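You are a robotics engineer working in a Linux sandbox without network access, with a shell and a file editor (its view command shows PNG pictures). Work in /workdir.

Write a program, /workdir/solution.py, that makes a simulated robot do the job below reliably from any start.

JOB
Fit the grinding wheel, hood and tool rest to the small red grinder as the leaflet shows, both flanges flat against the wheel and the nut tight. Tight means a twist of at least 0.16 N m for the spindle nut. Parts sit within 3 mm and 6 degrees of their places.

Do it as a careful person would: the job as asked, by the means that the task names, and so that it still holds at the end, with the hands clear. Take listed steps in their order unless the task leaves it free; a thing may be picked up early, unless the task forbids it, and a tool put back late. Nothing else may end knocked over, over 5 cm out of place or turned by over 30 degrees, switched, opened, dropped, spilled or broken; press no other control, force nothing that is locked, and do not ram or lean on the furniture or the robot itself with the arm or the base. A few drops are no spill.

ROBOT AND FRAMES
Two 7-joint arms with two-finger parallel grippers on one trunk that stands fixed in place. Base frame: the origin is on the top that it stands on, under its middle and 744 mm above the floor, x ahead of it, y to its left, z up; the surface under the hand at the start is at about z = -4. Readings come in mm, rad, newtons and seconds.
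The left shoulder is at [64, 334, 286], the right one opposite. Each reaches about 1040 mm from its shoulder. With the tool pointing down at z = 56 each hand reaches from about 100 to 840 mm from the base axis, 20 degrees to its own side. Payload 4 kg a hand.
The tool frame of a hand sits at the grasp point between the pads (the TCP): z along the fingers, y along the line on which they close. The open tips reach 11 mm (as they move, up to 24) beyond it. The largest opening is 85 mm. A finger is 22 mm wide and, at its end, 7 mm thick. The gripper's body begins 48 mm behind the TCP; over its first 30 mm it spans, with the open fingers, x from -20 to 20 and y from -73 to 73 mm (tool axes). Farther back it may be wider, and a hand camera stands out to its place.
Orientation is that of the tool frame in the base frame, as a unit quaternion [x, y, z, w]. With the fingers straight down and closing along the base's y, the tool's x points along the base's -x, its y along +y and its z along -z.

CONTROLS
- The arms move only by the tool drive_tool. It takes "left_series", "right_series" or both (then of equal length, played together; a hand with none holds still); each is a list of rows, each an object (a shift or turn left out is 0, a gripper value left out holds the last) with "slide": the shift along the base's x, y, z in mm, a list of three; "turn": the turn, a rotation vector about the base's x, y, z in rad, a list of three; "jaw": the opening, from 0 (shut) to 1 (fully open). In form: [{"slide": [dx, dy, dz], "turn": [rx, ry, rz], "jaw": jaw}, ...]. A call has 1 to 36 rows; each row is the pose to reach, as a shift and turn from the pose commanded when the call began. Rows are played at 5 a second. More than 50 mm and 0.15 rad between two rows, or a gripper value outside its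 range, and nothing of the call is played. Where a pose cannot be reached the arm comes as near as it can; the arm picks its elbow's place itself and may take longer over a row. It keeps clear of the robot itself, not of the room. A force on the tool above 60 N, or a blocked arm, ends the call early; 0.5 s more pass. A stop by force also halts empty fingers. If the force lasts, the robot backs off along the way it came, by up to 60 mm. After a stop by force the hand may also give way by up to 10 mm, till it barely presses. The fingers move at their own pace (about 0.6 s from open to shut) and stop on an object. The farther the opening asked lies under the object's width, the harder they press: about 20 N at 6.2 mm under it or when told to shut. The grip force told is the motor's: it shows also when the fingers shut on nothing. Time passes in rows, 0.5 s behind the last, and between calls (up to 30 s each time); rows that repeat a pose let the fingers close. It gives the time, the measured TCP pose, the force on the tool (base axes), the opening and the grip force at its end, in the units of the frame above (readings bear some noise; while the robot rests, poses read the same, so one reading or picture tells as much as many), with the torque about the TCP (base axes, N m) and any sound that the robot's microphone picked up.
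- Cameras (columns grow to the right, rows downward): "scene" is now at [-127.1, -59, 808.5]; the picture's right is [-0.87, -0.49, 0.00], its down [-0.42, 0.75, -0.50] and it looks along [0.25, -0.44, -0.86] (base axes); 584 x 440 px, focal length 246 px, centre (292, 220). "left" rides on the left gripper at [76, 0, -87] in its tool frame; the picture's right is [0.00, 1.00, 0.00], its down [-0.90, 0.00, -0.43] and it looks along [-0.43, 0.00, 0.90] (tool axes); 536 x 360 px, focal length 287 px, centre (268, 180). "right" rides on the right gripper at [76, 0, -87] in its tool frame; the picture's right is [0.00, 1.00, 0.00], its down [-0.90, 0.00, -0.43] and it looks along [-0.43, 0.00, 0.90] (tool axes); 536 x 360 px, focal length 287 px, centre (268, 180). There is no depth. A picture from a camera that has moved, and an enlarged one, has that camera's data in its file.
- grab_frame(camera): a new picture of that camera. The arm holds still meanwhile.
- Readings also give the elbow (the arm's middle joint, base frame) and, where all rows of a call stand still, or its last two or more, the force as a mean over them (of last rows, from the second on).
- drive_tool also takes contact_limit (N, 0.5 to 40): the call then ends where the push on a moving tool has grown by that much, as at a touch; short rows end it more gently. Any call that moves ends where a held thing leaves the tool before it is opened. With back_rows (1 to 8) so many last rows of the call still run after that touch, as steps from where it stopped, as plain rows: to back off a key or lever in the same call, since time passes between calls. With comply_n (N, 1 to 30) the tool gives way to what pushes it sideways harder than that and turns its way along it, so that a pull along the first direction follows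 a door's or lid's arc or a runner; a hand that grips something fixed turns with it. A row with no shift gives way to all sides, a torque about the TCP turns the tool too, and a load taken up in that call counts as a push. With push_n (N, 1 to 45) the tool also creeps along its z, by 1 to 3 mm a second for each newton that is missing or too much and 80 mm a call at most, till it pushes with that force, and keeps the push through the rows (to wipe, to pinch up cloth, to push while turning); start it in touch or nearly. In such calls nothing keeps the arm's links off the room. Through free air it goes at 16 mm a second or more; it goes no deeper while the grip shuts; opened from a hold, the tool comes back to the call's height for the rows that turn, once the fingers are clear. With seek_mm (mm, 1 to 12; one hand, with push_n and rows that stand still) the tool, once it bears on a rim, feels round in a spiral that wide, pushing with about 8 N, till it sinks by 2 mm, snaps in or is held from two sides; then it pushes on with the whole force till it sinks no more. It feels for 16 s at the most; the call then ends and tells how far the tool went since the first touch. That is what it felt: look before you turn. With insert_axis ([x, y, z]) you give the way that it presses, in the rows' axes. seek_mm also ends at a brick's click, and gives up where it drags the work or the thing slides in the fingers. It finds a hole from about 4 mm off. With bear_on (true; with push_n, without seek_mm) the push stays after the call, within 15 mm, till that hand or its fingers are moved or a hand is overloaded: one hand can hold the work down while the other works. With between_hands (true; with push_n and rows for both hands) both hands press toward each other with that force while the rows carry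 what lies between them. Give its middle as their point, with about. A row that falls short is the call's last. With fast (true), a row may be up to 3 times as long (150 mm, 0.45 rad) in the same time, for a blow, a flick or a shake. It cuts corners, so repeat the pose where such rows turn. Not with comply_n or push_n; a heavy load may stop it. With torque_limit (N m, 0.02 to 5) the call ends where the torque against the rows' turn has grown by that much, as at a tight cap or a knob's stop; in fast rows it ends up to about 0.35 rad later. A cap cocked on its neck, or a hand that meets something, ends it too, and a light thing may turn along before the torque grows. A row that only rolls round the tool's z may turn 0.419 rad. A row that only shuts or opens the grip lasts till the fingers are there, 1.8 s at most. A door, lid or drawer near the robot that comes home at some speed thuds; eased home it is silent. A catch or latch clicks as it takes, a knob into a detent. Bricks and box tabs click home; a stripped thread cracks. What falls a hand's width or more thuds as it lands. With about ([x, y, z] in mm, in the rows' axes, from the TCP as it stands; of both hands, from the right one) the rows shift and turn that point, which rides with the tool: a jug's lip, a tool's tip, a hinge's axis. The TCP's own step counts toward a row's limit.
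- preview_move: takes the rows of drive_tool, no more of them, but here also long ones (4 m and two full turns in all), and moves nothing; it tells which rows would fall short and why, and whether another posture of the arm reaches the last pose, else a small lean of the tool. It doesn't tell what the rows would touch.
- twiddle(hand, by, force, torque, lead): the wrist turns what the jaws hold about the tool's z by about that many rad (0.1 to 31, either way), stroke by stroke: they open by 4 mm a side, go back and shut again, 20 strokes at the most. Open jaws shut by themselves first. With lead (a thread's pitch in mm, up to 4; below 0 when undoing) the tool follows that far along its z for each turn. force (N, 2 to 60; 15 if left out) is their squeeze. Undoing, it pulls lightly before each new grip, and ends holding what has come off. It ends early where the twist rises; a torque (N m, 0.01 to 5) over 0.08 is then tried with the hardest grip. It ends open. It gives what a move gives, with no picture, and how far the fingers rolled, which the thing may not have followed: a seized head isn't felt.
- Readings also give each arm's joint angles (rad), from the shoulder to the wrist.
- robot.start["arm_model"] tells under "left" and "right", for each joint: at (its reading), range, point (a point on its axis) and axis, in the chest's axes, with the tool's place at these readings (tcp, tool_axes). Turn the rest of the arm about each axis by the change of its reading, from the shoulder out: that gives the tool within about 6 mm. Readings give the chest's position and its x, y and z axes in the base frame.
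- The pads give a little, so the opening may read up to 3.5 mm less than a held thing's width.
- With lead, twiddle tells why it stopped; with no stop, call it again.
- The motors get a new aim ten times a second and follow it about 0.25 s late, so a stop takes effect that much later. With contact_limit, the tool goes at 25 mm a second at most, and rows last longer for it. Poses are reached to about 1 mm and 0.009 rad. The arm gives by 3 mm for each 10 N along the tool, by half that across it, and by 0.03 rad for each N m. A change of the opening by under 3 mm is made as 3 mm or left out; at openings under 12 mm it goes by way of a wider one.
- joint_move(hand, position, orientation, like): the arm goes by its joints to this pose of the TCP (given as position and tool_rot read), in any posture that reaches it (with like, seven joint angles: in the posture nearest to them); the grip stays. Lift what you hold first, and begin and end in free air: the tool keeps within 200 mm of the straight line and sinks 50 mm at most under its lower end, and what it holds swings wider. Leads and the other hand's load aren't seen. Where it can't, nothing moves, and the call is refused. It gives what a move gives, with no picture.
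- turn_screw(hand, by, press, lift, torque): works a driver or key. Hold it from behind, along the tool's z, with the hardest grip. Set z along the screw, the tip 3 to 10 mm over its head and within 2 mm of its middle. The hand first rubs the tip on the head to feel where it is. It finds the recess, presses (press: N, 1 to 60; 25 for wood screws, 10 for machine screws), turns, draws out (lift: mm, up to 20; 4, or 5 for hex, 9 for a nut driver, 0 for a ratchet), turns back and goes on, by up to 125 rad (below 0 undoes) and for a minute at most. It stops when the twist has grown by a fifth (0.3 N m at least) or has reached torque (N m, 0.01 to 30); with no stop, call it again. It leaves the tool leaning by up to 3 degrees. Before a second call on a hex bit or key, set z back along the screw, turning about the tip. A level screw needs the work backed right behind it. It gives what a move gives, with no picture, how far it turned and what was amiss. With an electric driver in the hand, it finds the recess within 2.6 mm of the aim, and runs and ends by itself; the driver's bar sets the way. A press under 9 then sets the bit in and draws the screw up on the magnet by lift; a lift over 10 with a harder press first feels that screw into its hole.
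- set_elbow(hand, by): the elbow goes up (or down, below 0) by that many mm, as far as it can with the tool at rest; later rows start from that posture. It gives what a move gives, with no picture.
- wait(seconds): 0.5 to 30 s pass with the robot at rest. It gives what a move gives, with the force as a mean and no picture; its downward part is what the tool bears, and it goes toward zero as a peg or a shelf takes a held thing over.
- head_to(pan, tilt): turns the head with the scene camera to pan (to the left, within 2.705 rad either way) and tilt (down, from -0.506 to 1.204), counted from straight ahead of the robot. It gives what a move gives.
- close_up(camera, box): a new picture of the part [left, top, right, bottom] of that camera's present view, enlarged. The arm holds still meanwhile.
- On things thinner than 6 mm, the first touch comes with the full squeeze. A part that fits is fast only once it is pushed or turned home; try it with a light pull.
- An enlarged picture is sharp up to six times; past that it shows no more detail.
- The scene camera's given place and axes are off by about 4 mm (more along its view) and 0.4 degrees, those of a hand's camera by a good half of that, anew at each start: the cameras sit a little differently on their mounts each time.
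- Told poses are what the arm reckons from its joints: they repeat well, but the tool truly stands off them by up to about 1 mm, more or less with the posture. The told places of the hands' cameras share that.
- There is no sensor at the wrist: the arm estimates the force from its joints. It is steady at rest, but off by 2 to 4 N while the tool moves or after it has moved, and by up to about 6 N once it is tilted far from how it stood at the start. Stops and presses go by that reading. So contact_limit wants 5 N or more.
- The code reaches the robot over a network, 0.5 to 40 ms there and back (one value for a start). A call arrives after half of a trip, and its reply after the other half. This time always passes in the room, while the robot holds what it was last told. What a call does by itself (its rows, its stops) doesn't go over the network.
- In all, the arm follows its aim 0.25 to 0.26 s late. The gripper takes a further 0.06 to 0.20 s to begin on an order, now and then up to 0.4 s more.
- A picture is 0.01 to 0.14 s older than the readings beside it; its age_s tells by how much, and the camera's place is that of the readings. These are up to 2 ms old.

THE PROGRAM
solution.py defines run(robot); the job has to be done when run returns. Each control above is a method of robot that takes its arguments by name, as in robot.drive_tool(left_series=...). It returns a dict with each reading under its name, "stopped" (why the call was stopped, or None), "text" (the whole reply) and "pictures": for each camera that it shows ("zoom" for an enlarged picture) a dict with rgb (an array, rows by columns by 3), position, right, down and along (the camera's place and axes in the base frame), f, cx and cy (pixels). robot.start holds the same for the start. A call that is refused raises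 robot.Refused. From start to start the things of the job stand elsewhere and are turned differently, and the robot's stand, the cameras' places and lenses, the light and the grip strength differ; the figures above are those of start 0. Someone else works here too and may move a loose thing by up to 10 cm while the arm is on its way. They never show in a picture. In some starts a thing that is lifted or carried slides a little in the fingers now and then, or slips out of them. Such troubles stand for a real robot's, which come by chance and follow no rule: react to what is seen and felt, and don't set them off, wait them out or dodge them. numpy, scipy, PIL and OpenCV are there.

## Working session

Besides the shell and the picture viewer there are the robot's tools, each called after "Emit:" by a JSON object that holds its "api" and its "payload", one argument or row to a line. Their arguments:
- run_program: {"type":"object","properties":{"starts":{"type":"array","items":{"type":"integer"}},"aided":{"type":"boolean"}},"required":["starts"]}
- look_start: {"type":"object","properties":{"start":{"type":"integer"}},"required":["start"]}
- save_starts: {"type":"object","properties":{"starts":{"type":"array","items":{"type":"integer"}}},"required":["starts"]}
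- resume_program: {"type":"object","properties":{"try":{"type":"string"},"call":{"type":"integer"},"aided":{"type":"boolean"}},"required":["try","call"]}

Start 0 reads:
time_s: 0.0
left_position: [459.4, -18.8, 375.0]
left_tool_rot: [0.0, 1.0, 0.0, 0.001]
left_contact_force: [0.0, 0.0, 0.0]
left_torque: [0.0, 0.0, 0.0]
left_gripper_width: 85.2
left_finger_force: 0.0
left_joint angles: [0.74, 0.543, 0.052, 0.904, -0.028, 1.695, 2.443]
left_elbow: [224.1, 187.0, 646.1]
right_position: [460.7, -490.5, 335.9]
right_tool_rot: [0.0, 1.0, 0.0, 0.001]
right_contact_force: [0.0, 0.0, 0.0]
right_torque: [0.0, 0.0, 0.0]
right_gripper_width: 85.2
right_finger_force: 0.1
right_joint angles: [0.223, 0.356, 0.887, 1.443, -0.276, 1.47, -2.482]
right_elbow: [208.8, -304.1, 679.1]
chest position: [0.0, 0.0, 285.9]
chest axes: [[1.0, 0.0, 0.0], [0.0, 1.0, 0.0], [0.0, 0.0, 1.0]]
head pan, tilt: [-1.061, 1.044]
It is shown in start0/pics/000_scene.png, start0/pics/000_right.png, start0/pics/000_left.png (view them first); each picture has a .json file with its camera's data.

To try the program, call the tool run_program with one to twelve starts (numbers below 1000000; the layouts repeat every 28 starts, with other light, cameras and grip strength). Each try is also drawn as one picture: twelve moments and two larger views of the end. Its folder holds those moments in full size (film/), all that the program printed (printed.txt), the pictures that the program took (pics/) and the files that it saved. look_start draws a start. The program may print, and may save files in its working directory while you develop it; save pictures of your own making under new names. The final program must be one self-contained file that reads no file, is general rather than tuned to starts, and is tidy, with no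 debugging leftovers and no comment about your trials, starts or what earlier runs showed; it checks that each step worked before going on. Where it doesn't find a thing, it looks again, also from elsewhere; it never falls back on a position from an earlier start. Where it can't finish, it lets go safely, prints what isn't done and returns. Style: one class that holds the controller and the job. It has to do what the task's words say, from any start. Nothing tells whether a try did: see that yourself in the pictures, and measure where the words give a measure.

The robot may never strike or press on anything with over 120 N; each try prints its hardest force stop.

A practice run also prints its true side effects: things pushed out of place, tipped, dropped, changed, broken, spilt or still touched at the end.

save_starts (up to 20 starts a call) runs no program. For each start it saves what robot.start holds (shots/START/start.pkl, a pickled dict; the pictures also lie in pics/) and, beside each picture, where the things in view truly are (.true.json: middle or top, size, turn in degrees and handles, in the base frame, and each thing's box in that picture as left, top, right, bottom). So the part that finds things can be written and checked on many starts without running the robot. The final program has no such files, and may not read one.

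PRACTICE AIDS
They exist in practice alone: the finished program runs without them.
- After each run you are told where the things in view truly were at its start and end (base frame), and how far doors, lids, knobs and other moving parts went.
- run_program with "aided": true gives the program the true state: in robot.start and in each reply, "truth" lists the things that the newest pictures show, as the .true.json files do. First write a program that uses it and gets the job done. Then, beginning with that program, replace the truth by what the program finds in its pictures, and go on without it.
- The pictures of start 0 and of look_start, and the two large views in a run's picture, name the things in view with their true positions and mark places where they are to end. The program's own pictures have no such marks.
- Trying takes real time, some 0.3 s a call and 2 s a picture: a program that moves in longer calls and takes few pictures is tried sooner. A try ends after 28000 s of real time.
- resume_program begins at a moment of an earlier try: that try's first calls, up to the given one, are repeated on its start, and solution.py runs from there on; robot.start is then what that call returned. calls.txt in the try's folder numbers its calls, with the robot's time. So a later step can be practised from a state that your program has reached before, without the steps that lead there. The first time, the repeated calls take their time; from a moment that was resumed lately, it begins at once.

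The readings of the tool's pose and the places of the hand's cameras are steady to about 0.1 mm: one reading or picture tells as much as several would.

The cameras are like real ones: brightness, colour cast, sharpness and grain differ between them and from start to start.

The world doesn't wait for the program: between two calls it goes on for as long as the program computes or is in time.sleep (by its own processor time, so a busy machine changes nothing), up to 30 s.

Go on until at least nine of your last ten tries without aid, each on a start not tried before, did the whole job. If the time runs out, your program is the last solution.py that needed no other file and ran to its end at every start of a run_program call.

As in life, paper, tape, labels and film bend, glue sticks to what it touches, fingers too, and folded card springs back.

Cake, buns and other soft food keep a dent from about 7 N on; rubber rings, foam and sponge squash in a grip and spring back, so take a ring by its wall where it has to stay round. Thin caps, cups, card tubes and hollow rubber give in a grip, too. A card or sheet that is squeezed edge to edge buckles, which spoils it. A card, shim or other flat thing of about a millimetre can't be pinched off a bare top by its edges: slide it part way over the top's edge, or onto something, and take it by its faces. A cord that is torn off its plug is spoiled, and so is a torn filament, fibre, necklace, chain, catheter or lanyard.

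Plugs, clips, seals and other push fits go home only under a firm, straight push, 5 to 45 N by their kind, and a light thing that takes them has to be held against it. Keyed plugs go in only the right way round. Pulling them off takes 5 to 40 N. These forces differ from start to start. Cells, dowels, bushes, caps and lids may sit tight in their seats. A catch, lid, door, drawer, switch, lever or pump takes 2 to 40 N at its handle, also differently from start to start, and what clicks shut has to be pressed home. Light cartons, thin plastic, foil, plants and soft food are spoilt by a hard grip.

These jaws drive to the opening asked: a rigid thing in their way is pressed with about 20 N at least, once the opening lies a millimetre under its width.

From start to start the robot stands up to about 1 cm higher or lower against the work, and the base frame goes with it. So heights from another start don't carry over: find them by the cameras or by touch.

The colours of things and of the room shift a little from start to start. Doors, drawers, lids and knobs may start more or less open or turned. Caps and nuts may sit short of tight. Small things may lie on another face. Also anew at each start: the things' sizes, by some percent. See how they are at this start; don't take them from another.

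```bash
cd /workdir; ls -laR . | head -50; cat start0/pics/*.json; nproc; free -g; python3 -c "import cv2, scipy, numpy; print(cv2.__version__, scipy.__version__, numpy.__version__)"
```

```text
.:
total 16
drwxr-xr-x  4 agent agent 4096 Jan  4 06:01 .
drwxr-xr-x 22 root  root  4096 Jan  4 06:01 ..
drwxr-xr-x  2 agent agent 4096 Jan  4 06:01 pics
drwxr-xr-x  3 agent agent 4096 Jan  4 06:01 start0

./pics:
total 8
drwxr-xr-x 2 agent agent 4096 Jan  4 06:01 .
drwxr-xr-x 4 agent agent 4096 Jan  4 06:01 ..

./start0:
total 12
drwxr-xr-x 3 agent agent 4096 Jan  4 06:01 .
drwxr-xr-x 4 agent agent 4096 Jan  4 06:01 ..
drwxr-xr-x 2 agent agent 4096 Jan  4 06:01 pics

./start0/pics:
total 984
drwxr-xr-x 2 agent agent   4096 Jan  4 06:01 .
drwxr-xr-x 3 agent agent   4096 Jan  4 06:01 ..
-rw-r--r-- 1 agent agent    194 Jan  1  1970 000_left.json
-rw-r--r-- 1 agent agent 300769 Jan  1  1970 000_left.png
-rw-r--r-- 1 agent agent    195 Jan  1  1970 000_right.json
-rw-r--r-- 1 agent agent 260168 Jan  1  1970 000_right.png
-rw-r--r-- 1 agent agent    197 Jan  1  1970 000_scene.json
-rw-r--r-- 1 agent agent 418279 Jan  1  1970 000_scene.png
{"position": [383.1, -18.3, 461.3], "right": [-0.0004, 1.0, -0.0008], "down": [0.9028, 0.0007, 0.4301], "along": [0.4301, -0.0005, -0.9028], "f": 286.8, "cx": 268.0, "cy": 180.0, "age_s": 0.081}{"position": [384.0, -490.7, 423.6], "right": [-0.0002, 1.0, -0.0006], "down": [0.9027, 0.0005, 0.4304], "along": [0.4304, -0.0004, -0.9027], "f": 286.8, "cx": 268.0, "cy": 180.0, "age_s": 0.072}{"position": [-127.1, -59.0, 808.5], "right": [-0.8731, -0.4875, 0.0], "down": [-0.4212, 0.7545, -0.5034], "along": [0.2454, -0.4395, -0.8641], "f": 245.6, "cx": 292.0, "cy": 220.0, "age_s": 0.084}2
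               total        used        free      shared  buff/cache   available
Mem:               3           0           3           0           0           3
Swap:              0           0           0
4.12.0 1.16.1 2.3.5
```

View /workdir/start0/pics/000_scene.png

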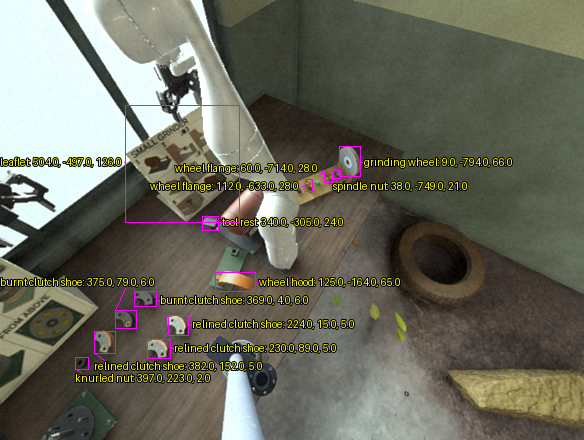

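View /workdir/start0/pics/000_right.png

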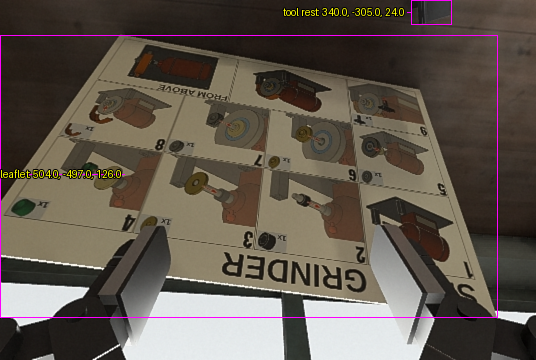

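View /workdir/start0/pics/000_left.png

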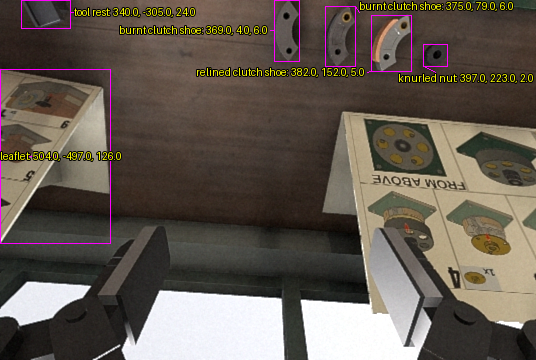

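Emit:
{"api": "save_starts", "payload": {
  "starts": [0,1,2,3,4,5,6,7,8,9,10,11,12,13,14,15,16,17,18,19]
}}

```text
shots/0: start.pkl, pics/000_scene.true.json, pics/000_right.true.json, pics/000_left.true.json
shots/1: start.pkl, pics/000_scene.true.json, pics/000_right.true.json, pics/000_left.true.json
shots/2: start.pkl, pics/000_scene.true.json, pics/000_right.true.json, pics/000_left.true.json
shots/3: start.pkl, pics/000_scene.true.json, pics/000_right.true.json, pics/000_left.true.json
shots/4: start.pkl, pics/000_scene.true.json, pics/000_right.true.json, pics/000_left.true.json
shots/5: start.pkl, pics/000_scene.true.json, pics/000_right.true.json, pics/000_left.true.json
shots/6: start.pkl, pics/000_scene.true.json, pics/000_right.true.json, pics/000_left.true.json
shots/7: start.pkl, pics/000_scene.true.json, pics/000_right.true.json, pics/000_left.true.json
shots/8: start.pkl, pics/000_scene.true.json, pics/000_right.true.json, pics/000_left.true.json
shots/9: start.pkl, pics/000_scene.true.json, pics/000_right.true.json, pics/000_left.true.json
shots/10: start.pkl, pics/000_scene.true.json, pics/000_right.true.json, pics/000_left.true.json
shots/11: start.pkl, pics/000_scene.true.json, pics/000_right.true.json, pics/000_left.true.json
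shots/12: start.pkl, pics/000_scene.true.json, pics/000_right.true.json, pics/000_left.true.json
shots/13: start.pkl, pics/000_scene.true.json, pics/000_right.true.json, pics/000_left.true.json
shots/14: start.pkl, pics/000_scene.true.json, pics/000_right.true.json, pics/000_left.true.json
shots/15: start.pkl, pics/000_scene.true.json, pics/000_right.true.json, pics/000_left.true.json
shots/16: start.pkl, pics/000_scene.true.json, pics/000_right.true.json, pics/000_left.true.json
shots/17: start.pkl, pics/000_scene.true.json, pics/000_right.true.json, pics/000_left.true.json
shots/18: start.pkl, pics/000_scene.true.json, pics/000_right.true.json, pics/000_left.true.json
shots/19: start.pkl, pics/000_scene.true.json, pics/000_right.true.json, pics/000_left.true.json
```

Emit:
{"api": "look_start", "payload": {
  "start": 1
}}

```text
time_s: 0.0
left_position: [453.9, -75.0, 411.3]
left_tool_rot: [0.0, 1.0, 0.0, 0.0]
left_contact_force: [0.0, 0.0, 0.0]
left_torque: [0.0, 0.0, 0.0]
left_gripper_width: 85.1
left_finger_force: 0.2
left_joint angles: [0.801, 0.702, 0.017, 0.499, -0.012, 1.941, 2.347]
left_elbow: [253.0, 139.0, 606.9]
right_position: [170.8, -662.9, 356.6]
right_tool_rot: [0.0, 1.0, 0.0, 0.0]
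right_contact_force: [0.0, 0.0, 0.0]
right_torque: [0.0, 0.0, 0.0]
right_gripper_width: 85.1
right_finger_force: 0.0
right_joint angles: [-1.196, 0.091, 0.065, 1.604, -0.007, 1.447, -1.88]
right_elbow: [69.0, -367.9, 704.9]
chest position: [-0.1, -0.0, 285.8]
chest axes: [[1.0, 0.0003, 0.0], [-0.0003, 1.0, 0.0], [0.0, 0.0, 1.0]]
head pan, tilt: [-0.785, 1.061]
pictures: runs/002_start1/pics/000_scene.png, runs/002_start1/pics/000_right.png, runs/002_start1/pics/000_left.png
```

```bash
cd /workdir; cat shots/0/pics/000_scene.true.json; echo; python3 -c "
import pickle
s=pickle.load(open('shots/0/start.pkl','rb'))
for k,v in s.items():
    if k=='pictures': print({a:{c:(d.shape if hasattr(d,'shape') and c=='rgb' else d) for c,d in b.items()} for a,b in v.items()})
    else: print(k,v)
"
```

```text
{"time_s": 0.0, "things": [{"name": "wheel flange", "centre": [112.0, -633.0, 28.0], "size": [47.0, 46.0, 10.0], "yaw": 147.0, "tilt": 90, "foot_top_z": [5.0, 51.0], "box": [305, 179, 312, 191]}, {"name": "grinding wheel", "centre": [9.0, -794.0, 66.0], "size": [121.0, 120.0, 16.0], "yaw": -33.0, "tilt": 90, "foot_top_z": [5.0, 126.0], "box": [339, 146, 360, 176]}, {"name": "wheel flange", "centre": [60.0, -714.0, 28.0], "size": [47.0, 46.0, 10.0], "yaw": -33.0, "tilt": 90, "foot_top_z": [5.0, 51.0], "box": [324, 171, 332, 182]}, {"name": "tool rest", "centre": [340.0, -305.0, 24.0], "size": [47.0, 32.0, 57.0], "yaw": 15.0, "tilt": 0, "foot_top_z": [-4.0, 53.0], "box": [202, 216, 218, 230]}, {"name": "wheel hood", "centre": [125.0, -164.0, 65.0], "size": [31.0, 126.0, 125.0], "yaw": -79.0, "tilt": 2, "foot_top_z": [0.0, 130.0], "box": [215, 272, 255, 291]}, {"name": "spindle nut", "centre": [38.0, -749.0, 21.0], "size": [33.0, 32.0, 13.0], "yaw": -33.0, "tilt": 90, "foot_top_z":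 [5.0, 37.0], "box": [333, 170, 340, 178]}, {"name": "leaflet", "centre": [504.0, -497.0, 126.0], "size": [414.0, 190.0, 261.0], "yaw": -100.0, "tilt": 0, "foot_top_z": [-4.0, 257.0], "box": [125, 105, 239, 222]}, {"name": "burnt clutch shoe", "centre": [369.0, 4.0, 6.0], "size": [34.0, 76.0, 21.0], "yaw": -88.0, "tilt": 180, "foot_top_z": [-4.0, 17.0], "box": [134, 291, 156, 306]}, {"name": "burnt clutch shoe", "centre": [375.0, 79.0, 6.0], "size": [34.0, 76.0, 21.0], "yaw": -95.0, "tilt": 0, "foot_top_z": [-4.0, 17.0], "box": [115, 310, 136, 328]}, {"name": "relined clutch shoe", "centre": [382.0, 152.0, 5.0], "size": [37.0, 75.0, 19.0], "yaw": -108.0, "tilt": 0, "foot_top_z": [-4.0, 15.0], "box": [94, 331, 115, 353]}, {"name": "relined clutch shoe", "centre": [224.0, 15.0, 5.0], "size": [37.0, 75.0, 19.0], "yaw": -99.0, "tilt": 0, "foot_top_z": [-4.0, 15.0], "box": [168, 315, 188, 335]}, {"name": "relined clutch shoe", "centre": [230.0, 89.0, 5.0], "size": [37.0, 75.0, 19.0], "yaw": -90.0, "tilt": 0, "foot_top_z": [-4.0, 15.0], "box": [147, 339, 170, 358]}, {"name": "knurled nut", "centre": [397.0, 223.0, 2.0], "size": [29.0, 28.0, 13.0], "yaw": -95.0, "tilt": 0, "foot_top_z": [-4.0, 8.0], "box": [75, 357, 88, 369]}]}
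stopped None
text time_s: 0.0
left_position: [459.4, -18.8, 375.0]
left_tool_rot: [0.0, 1.0, 0.0, 0.001]
left_contact_force: [0.0, 0.0, 0.0]
left_torque: [0.0, 0.0, 0.0]
left_gripper_width: 85.2
left_finger_force: 0.0
left_joint angles: [0.74, 0.543, 0.052, 0.904, -0.028, 1.695, 2.443]
left_elbow: [224.1, 187.0, 646.1]
right_position: [460.7, -490.5, 335.9]
right_tool_rot: [0.0, 1.0, 0.0, 0.001]
right_contact_force: [0.0, 0.0, 0.0]
right_torque: [0.0, 0.0, 0.0]
right_gripper_width: 85.2
right_finger_force: 0.1
right_joint angles: [0.223, 0.356, 0.887, 1.443, -0.276, 1.47, -2.482]
right_elbow: [208.8, -304.1, 679.1]
chest position: [0.0, 0.0, 285.9]
chest axes: [[1.0, 0.0, 0.0], [0.0, 1.0, 0.0], [0.0, 0.0, 1.0]]
head pan, tilt: [-1.061, 1.044]
time_s 0.0
left_position [459.4, -18.8, 375.0]
left_tool_rot [0.0, 1.0, 0.0, 0.001]
left_contact_force [0.0, 0.0, 0.0]
left_torque [0.0, 0.0, 0.0]
left_gripper_width 85.2
left_finger_force 0.0
left_joint angles [0.74, 0.543, 0.052, 0.904, -0.028, 1.695, 2.443]
left_elbow [224.1, 187.0, 646.1]
right_position [460.7, -490.5, 335.9]
right_tool_rot [0.0, 1.0, 0.0, 0.001]
right_contact_force [0.0, 0.0, 0.0]
right_torque [0.0, 0.0, 0.0]
right_gripper_width 85.2
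right_finger_force 0.1
right_joint angles [0.223, 0.356, 0.887, 1.443, -0.276, 1.47, -2.482]
right_elbow [208.8, -304.1, 679.1]
chest position [0.0, 0.0, 285.9]
chest axes [[1.0, 0.0, 0.0], [0.0, 1.0, 0.0], [0.0, 0.0, 1.0]]
head pan, tilt [-1.061, 1.044]
{'scene': {'position': array([-127.1,  -59. ,  808.5]), 'right': array([-0.8731, -0.4875,  0.    ]), 'down': array([-0.4212,  0.7545, -0.5034]), 'along': array([ 0.2454, -0.4395, -0.8641]), 'f': 245.6, 'cx': 292.0, 'cy': 220.0, 'age_s': 0.084, 'rgb': (440, 584, 3)}, 'right': {'position': array([ 384. , -490.7,  423.6]), 'right': array([-2.e-04,  1.e+00, -6.e-04]), 'down': array([9.027e-01, 5.000e-04, 4.304e-01]), 'along': array([ 4.304e-01, -4.000e-04, -9.027e-01]), 'f': 286.8, 'cx': 268.0, 'cy': 180.0, 'age_s': 0.072, 'rgb': (360, 536, 3)}, 'left': {'position': array([383.1, -18.3, 461.3]), 'right': array([-4.e-04,  1.e+00, -8.e-04]), 'down': array([9.028e-01, 7.000e-04, 4.301e-01]), 'along': array([ 4.301e-01, -5.000e-04, -9.028e-01]), 'f': 286.8, 'cx': 268.0, 'cy': 180.0, 'age_s': 0.081, 'rgb': (360, 536, 3)}}
arm_model {'left': {'at': [0.74002, 0.5435, 0.05236, 0.90373, -0.02705, 1.69384, 2.44259], 'range': [[-3.05433, 3.05433], [-2.19911, 2.19911], [-3.05433, 3.05433], [0.03491, 2.53073], [-3.05433, 3.05433], [-2.04204, 2.04204], [-3.05433, 3.05433]], 'point': [[60.0, 330.0, -128.3], [63.6, 334.0, 0.0], [148.2, 265.3, 180.1], [224.5, 187.1, 360.0], [378.8, 49.2, 385.7], [459.2, -18.6, 398.8], [459.2, -18.8, 231.3]], 'axis': [[0.0, 0.0, -1.0], [0.6744, 0.7384, 0.0], [0.3818, -0.3487, 0.8559], [0.6403, 0.7676, 0.0271], [0.7598, -0.6382, 0.1239], [0.6431, 0.7657, 0.0002], [0.001, -0.0006, -1.0]], 'slides': [False, False, False, False, False, False, False], 'tcp': [459.4, -18.9, 89.3], 'tool_axes': [[-1.0, -0.0004, -0.001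], [-0.0004, 1.0, -0.0006], [0.001, -0.0006, -1.0]]}, 'right': {'at': [0.22375, 0.35587, 0.8868, 1.44339, -0.27541, 1.46992, -2.48238], 'range': [[-3.05433, 3.05433], [-2.19911, 2.19911], [-3.05433, 3.05433], [0.03491, 2.53073], [-3.05433, 3.05433], [-2.04204, 2.04204], [-3.05433, 3.05433]], 'point': [[60.0, -330.0, -128.3], [61.2, -335.2, 0.0], [134.1, -325.2, 197.2], [209.2, -304.0, 392.7], [376.8, -426.1, 370.3], [460.2, -490.5, 359.8], [460.5, -490.4, 192.3]], 'axis': [[0.0, 0.0, 1.0], [-0.2218, 0.9751, 0.0], [-0.3398, -0.0773, -0.9373], [0.5683, 0.7773, -0.2701], [-0.7865, 0.6095, 0.0992], [0.6126, 0.7904, 0.0005], [-0.0015, 0.0005, 1.0]], 'slides': [False, False, False, False, False, False, False], 'tcp': [460.7, -490.5, 50.3], 'tool_axes': [[-1.0, 0.0002, -0.0015], [0.0002, 1.0, -0.0005], [0.0015, -0.0005, -1.0]]}}
```

```bash
cd /workdir; mkdir -p tmp; cat > mont.py <<'E'
import sys, cv2, numpy as np
def mont(files, out, cols=3, scale=1.0):
    ims=[cv2.imread(f) if isinstance(f,str) else f for f in files]
    ims=[cv2.resize(i,None,fx=scale,fy=scale,interpolation=cv2.INTER_CUBIC if scale>1 else cv2.INTER_AREA) for i in ims]
    h=max(i.shape[0] for i in ims); w=max(i.shape[1] for i in ims)
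    rows=(len(ims)+cols-1)//cols
    M=np.zeros((rows*h,cols*w,3),np.uint8)
    for k,i in enumerate(ims):
        M[k//cols*h:k//cols*h+i.shape[0],k%cols*w:k%cols*w+i.shape[1]]=i
    cv2.imwrite(out,M)
if __name__=='__main__':
    mont(sys.argv[4:],sys.argv[1],int(sys.argv[2]),float(sys.argv[3]))
E
python3 mont.py tmp/m.png 3 1 shots/{1,2,3,4,5,6,7,8,9}/pics/000_scene.png
```

```text
(no output)
```

View /workdir/tmp/m.png

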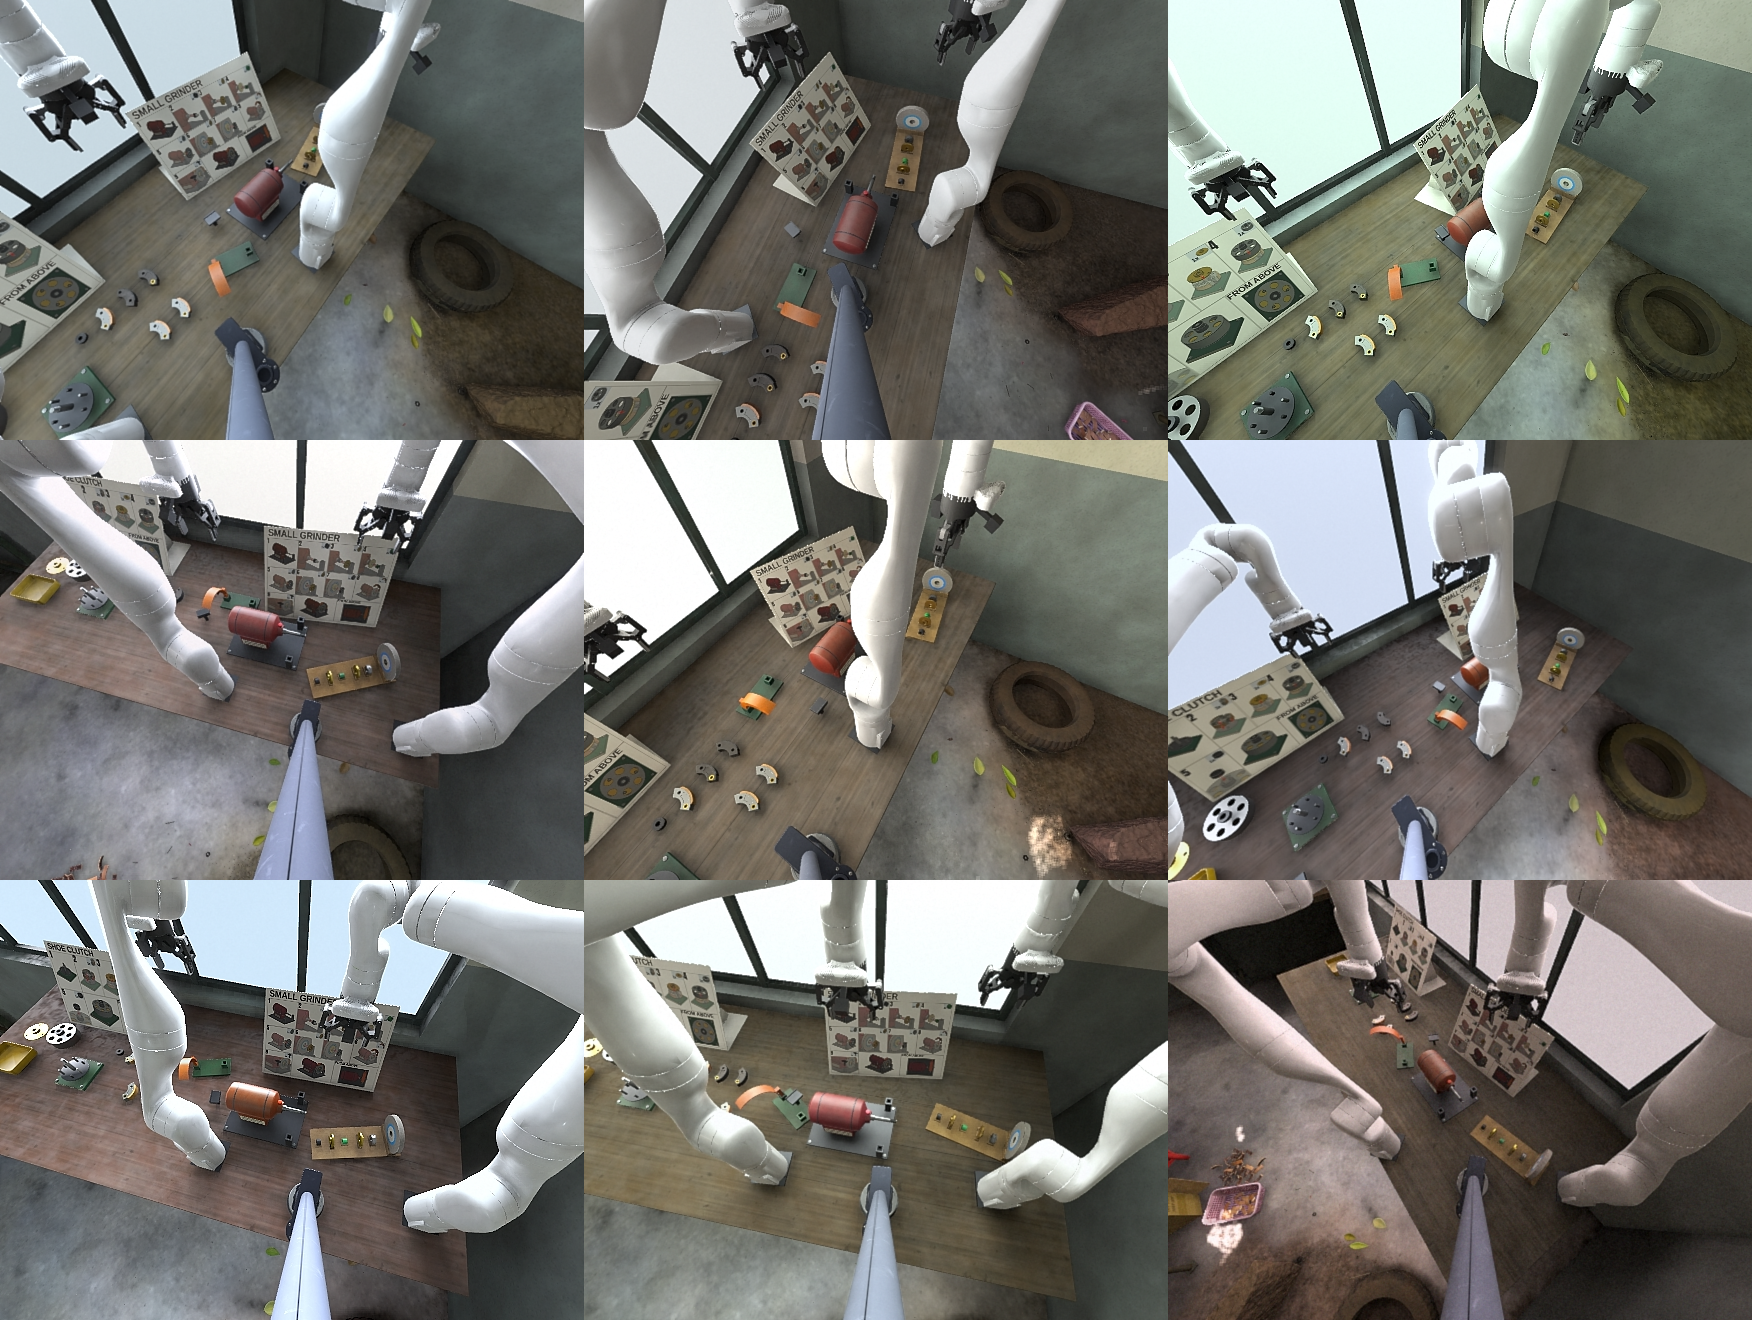

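Emit:
{"api": "save_starts", "payload": {
  "starts": [20,21,22,23,24,25,26,27,28,29,32,35]
}}

```text
shots/20: start.pkl, pics/000_scene.true.json, pics/000_right.true.json, pics/000_left.true.json
shots/21: start.pkl, pics/000_scene.true.json, pics/000_right.true.json, pics/000_left.true.json
shots/22: start.pkl, pics/000_scene.true.json, pics/000_right.true.json, pics/000_left.true.json
shots/23: start.pkl, pics/000_scene.true.json, pics/000_right.true.json, pics/000_left.true.json
shots/24: start.pkl, pics/000_scene.true.json, pics/000_right.true.json, pics/000_left.true.json
shots/25: start.pkl, pics/000_scene.true.json, pics/000_right.true.json, pics/000_left.true.json
shots/26: start.pkl, pics/000_scene.true.json, pics/000_right.true.json, pics/000_left.true.json
shots/27: start.pkl, pics/000_scene.true.json, pics/000_right.true.json, pics/000_left.true.json
shots/28: start.pkl, pics/000_scene.true.json, pics/000_right.true.json, pics/000_left.true.json
shots/29: start.pkl, pics/000_scene.true.json, pics/000_right.true.json, pics/000_left.true.json
shots/32: start.pkl, pics/000_scene.true.json, pics/000_right.true.json, pics/000_left.true.json
shots/35: start.pkl, pics/000_scene.true.json, pics/000_right.true.json, pics/000_left.true.json
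```

```bash
cd /workdir; cat > tab.py <<'E'
import json,glob,pickle,sys
for s in map(int,sys.argv[1:]):
    T={}
    for c in ['scene','left','right']:
        for t in json.load(open(f'shots/{s}/pics/000_{c}.true.json'))['things']:
            T[(t['name'],tuple(t['centre']))]=t
    st=pickle.load(open(f'shots/{s}/start.pkl','rb'))
    print('==',s,st['left_position'],st['right_position'],st['head pan, tilt'])
    for (n,c),t in sorted(T.items()):
        if 'clutch' in n or 'knurled' in n: continue
        print('  ',n,[int(x) for x in c],[int(x) for x in t['size']],t['yaw'],t['tilt'],{k:v for k,v in t.items() if k not in('name','centre','size','yaw','tilt','box','foot_top_z')} or '')
E
python3 tab.py 4 7 8 28 32
```

```text
== 4 [394.2, 432.2, 349.9] [455.7, -61.1, 368.0] [0.286, 1.159]
   grinding wheel [284, -215, 74] [128, 127, 16] 28.0 90 
   leaflet [527, 67, 142] [450, 206, 284] -81.0 0 
   peg holder [423, 394, 17] [154, 82, 35] -89.0 0 
   reducing bush [212, -80, 20] [20, 20, 16] 28.0 90 
   spacer collar [168, 2, 22] [24, 23, 14] 28.0 90 
   spindle nut [258, -165, 27] [35, 34, 13] 28.0 90 
   tool rest [310, 497, 30] [49, 33, 60] -51.0 0 
   wheel flange [189, -37, 34] [49, 48, 10] -152.0 90 
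   wheel flange [237, -127, 34] [49, 48, 10] 28.0 90 
   wheel hood [359, 450, 74] [33, 133, 132] -89.0 3 
   wheel rack [229, -111, 16] [307, 113, 33] -62.0 0 
== 7 [472.7, 520.5, 350.7] [376.8, -1.8, 303.2] [0.262, 1.084]
   grinding wheel [256, -216, 69] [119, 119, 15] 18.0 90 
   leaflet [518, 66, 134] [424, 194, 268] -87.0 0 
   peg holder [378, 466, 16] [143, 76, 32] -71.0 0 
   spacer collar [186, 3, 20] [22, 21, 13] 18.0 90 
   spindle nut [240, -166, 25] [32, 32, 12] 18.0 90 
   tool rest [242, 381, 28] [46, 31, 56] -167.0 0 
   wheel flange [198, -36, 32] [46, 45, 10] -162.0 90 
   wheel flange [227, -127, 32] [46, 45, 10] 18.0 90 
   wheel hood [305, 496, 68] [31, 124, 123] -71.0 3 
   wheel rack [222, -111, 15] [287, 105, 31] -72.0 0 
== 8 [361.8, 103.3, 348.1] [472.9, -268.8, 323.4] [0.103, 1.082]
   grinding wheel [199, -390, 61] [121, 120, 15] -20.0 90 
   leaflet [520, 21, 121] [409, 188, 258] -87.0 0 
   peg holder [267, 317, 8] [145, 77, 33] -131.0 0 
   reducing bush [248, -253, 10] [19, 18, 15] -20.0 90 
   spacer collar [278, -172, 12] [22, 22, 13] -20.0 90 
   spindle nut [217, -340, 17] [33, 32, 13] -20.0 90 
   tool rest [282, 304, 30] [46, 31, 57] 147.0 0 
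   wheel flange [231, -301, 24] [46, 46, 10] -20.0 90 
   wheel flange [264, -210, 24] [46, 46, 10] 160.0 90 
   wheel hood [256, 396, 61] [31, 126, 124] -131.0 3 
   wheel rack [237, -285, 7] [290, 106, 31] -110.0 0 
== 28 [457.0, -52.2, 366.9] [438.2, -523.7, 326.3] [-1.019, 1.093]
   grinding wheel [9, -794, 66] [121, 120, 16] -33.0 90 
   leaflet [504, -497, 126] [414, 190, 261] -100.0 0 
   reducing bush [88, -672, 15] [19, 19, 15] -33.0 90 
   spacer collar [135, -598, 16] [22, 22, 13] -33.0 90 
   spindle nut [38, -749, 21] [33, 32, 13] -33.0 90 
   tool rest [340, -304, 24] [47, 32, 57] 15.0 0 
   wheel flange [60, -714, 28] [47, 46, 10] -33.0 90 
   wheel flange [112, -633, 28] [47, 46, 10] 147.0 90 
   wheel hood [125, -164, 65] [31, 126, 125] -79.0 2 
== 32 [445.5, 408.3, 353.2] [372.6, -52.7, 313.8] [0.199, 1.058]
   grinding wheel [284, -215, 74] [128, 127, 16] 28.0 90 
   leaflet [527, 67, 142] [450, 206, 284] -81.0 0 
   peg holder [423, 394, 17] [154, 82, 35] -89.0 0 
   reducing bush [212, -80, 20] [20, 20, 16] 28.0 90 
   spacer collar [168, 2, 22] [24, 23, 14] 28.0 90 
   spindle nut [258, -165, 27] [35, 34, 13] 28.0 90 
   tool rest [310, 497, 30] [49, 33, 60] -51.0 0 
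   wheel flange [189, -37, 34] [49, 48, 10] -152.0 90 
   wheel flange [237, -127, 34] [49, 48, 10] 28.0 90 
   wheel hood [359, 450, 74] [33, 133, 132] -89.0 3 
   wheel rack [229, -111, 16] [307, 113, 33] -62.0 0 
```

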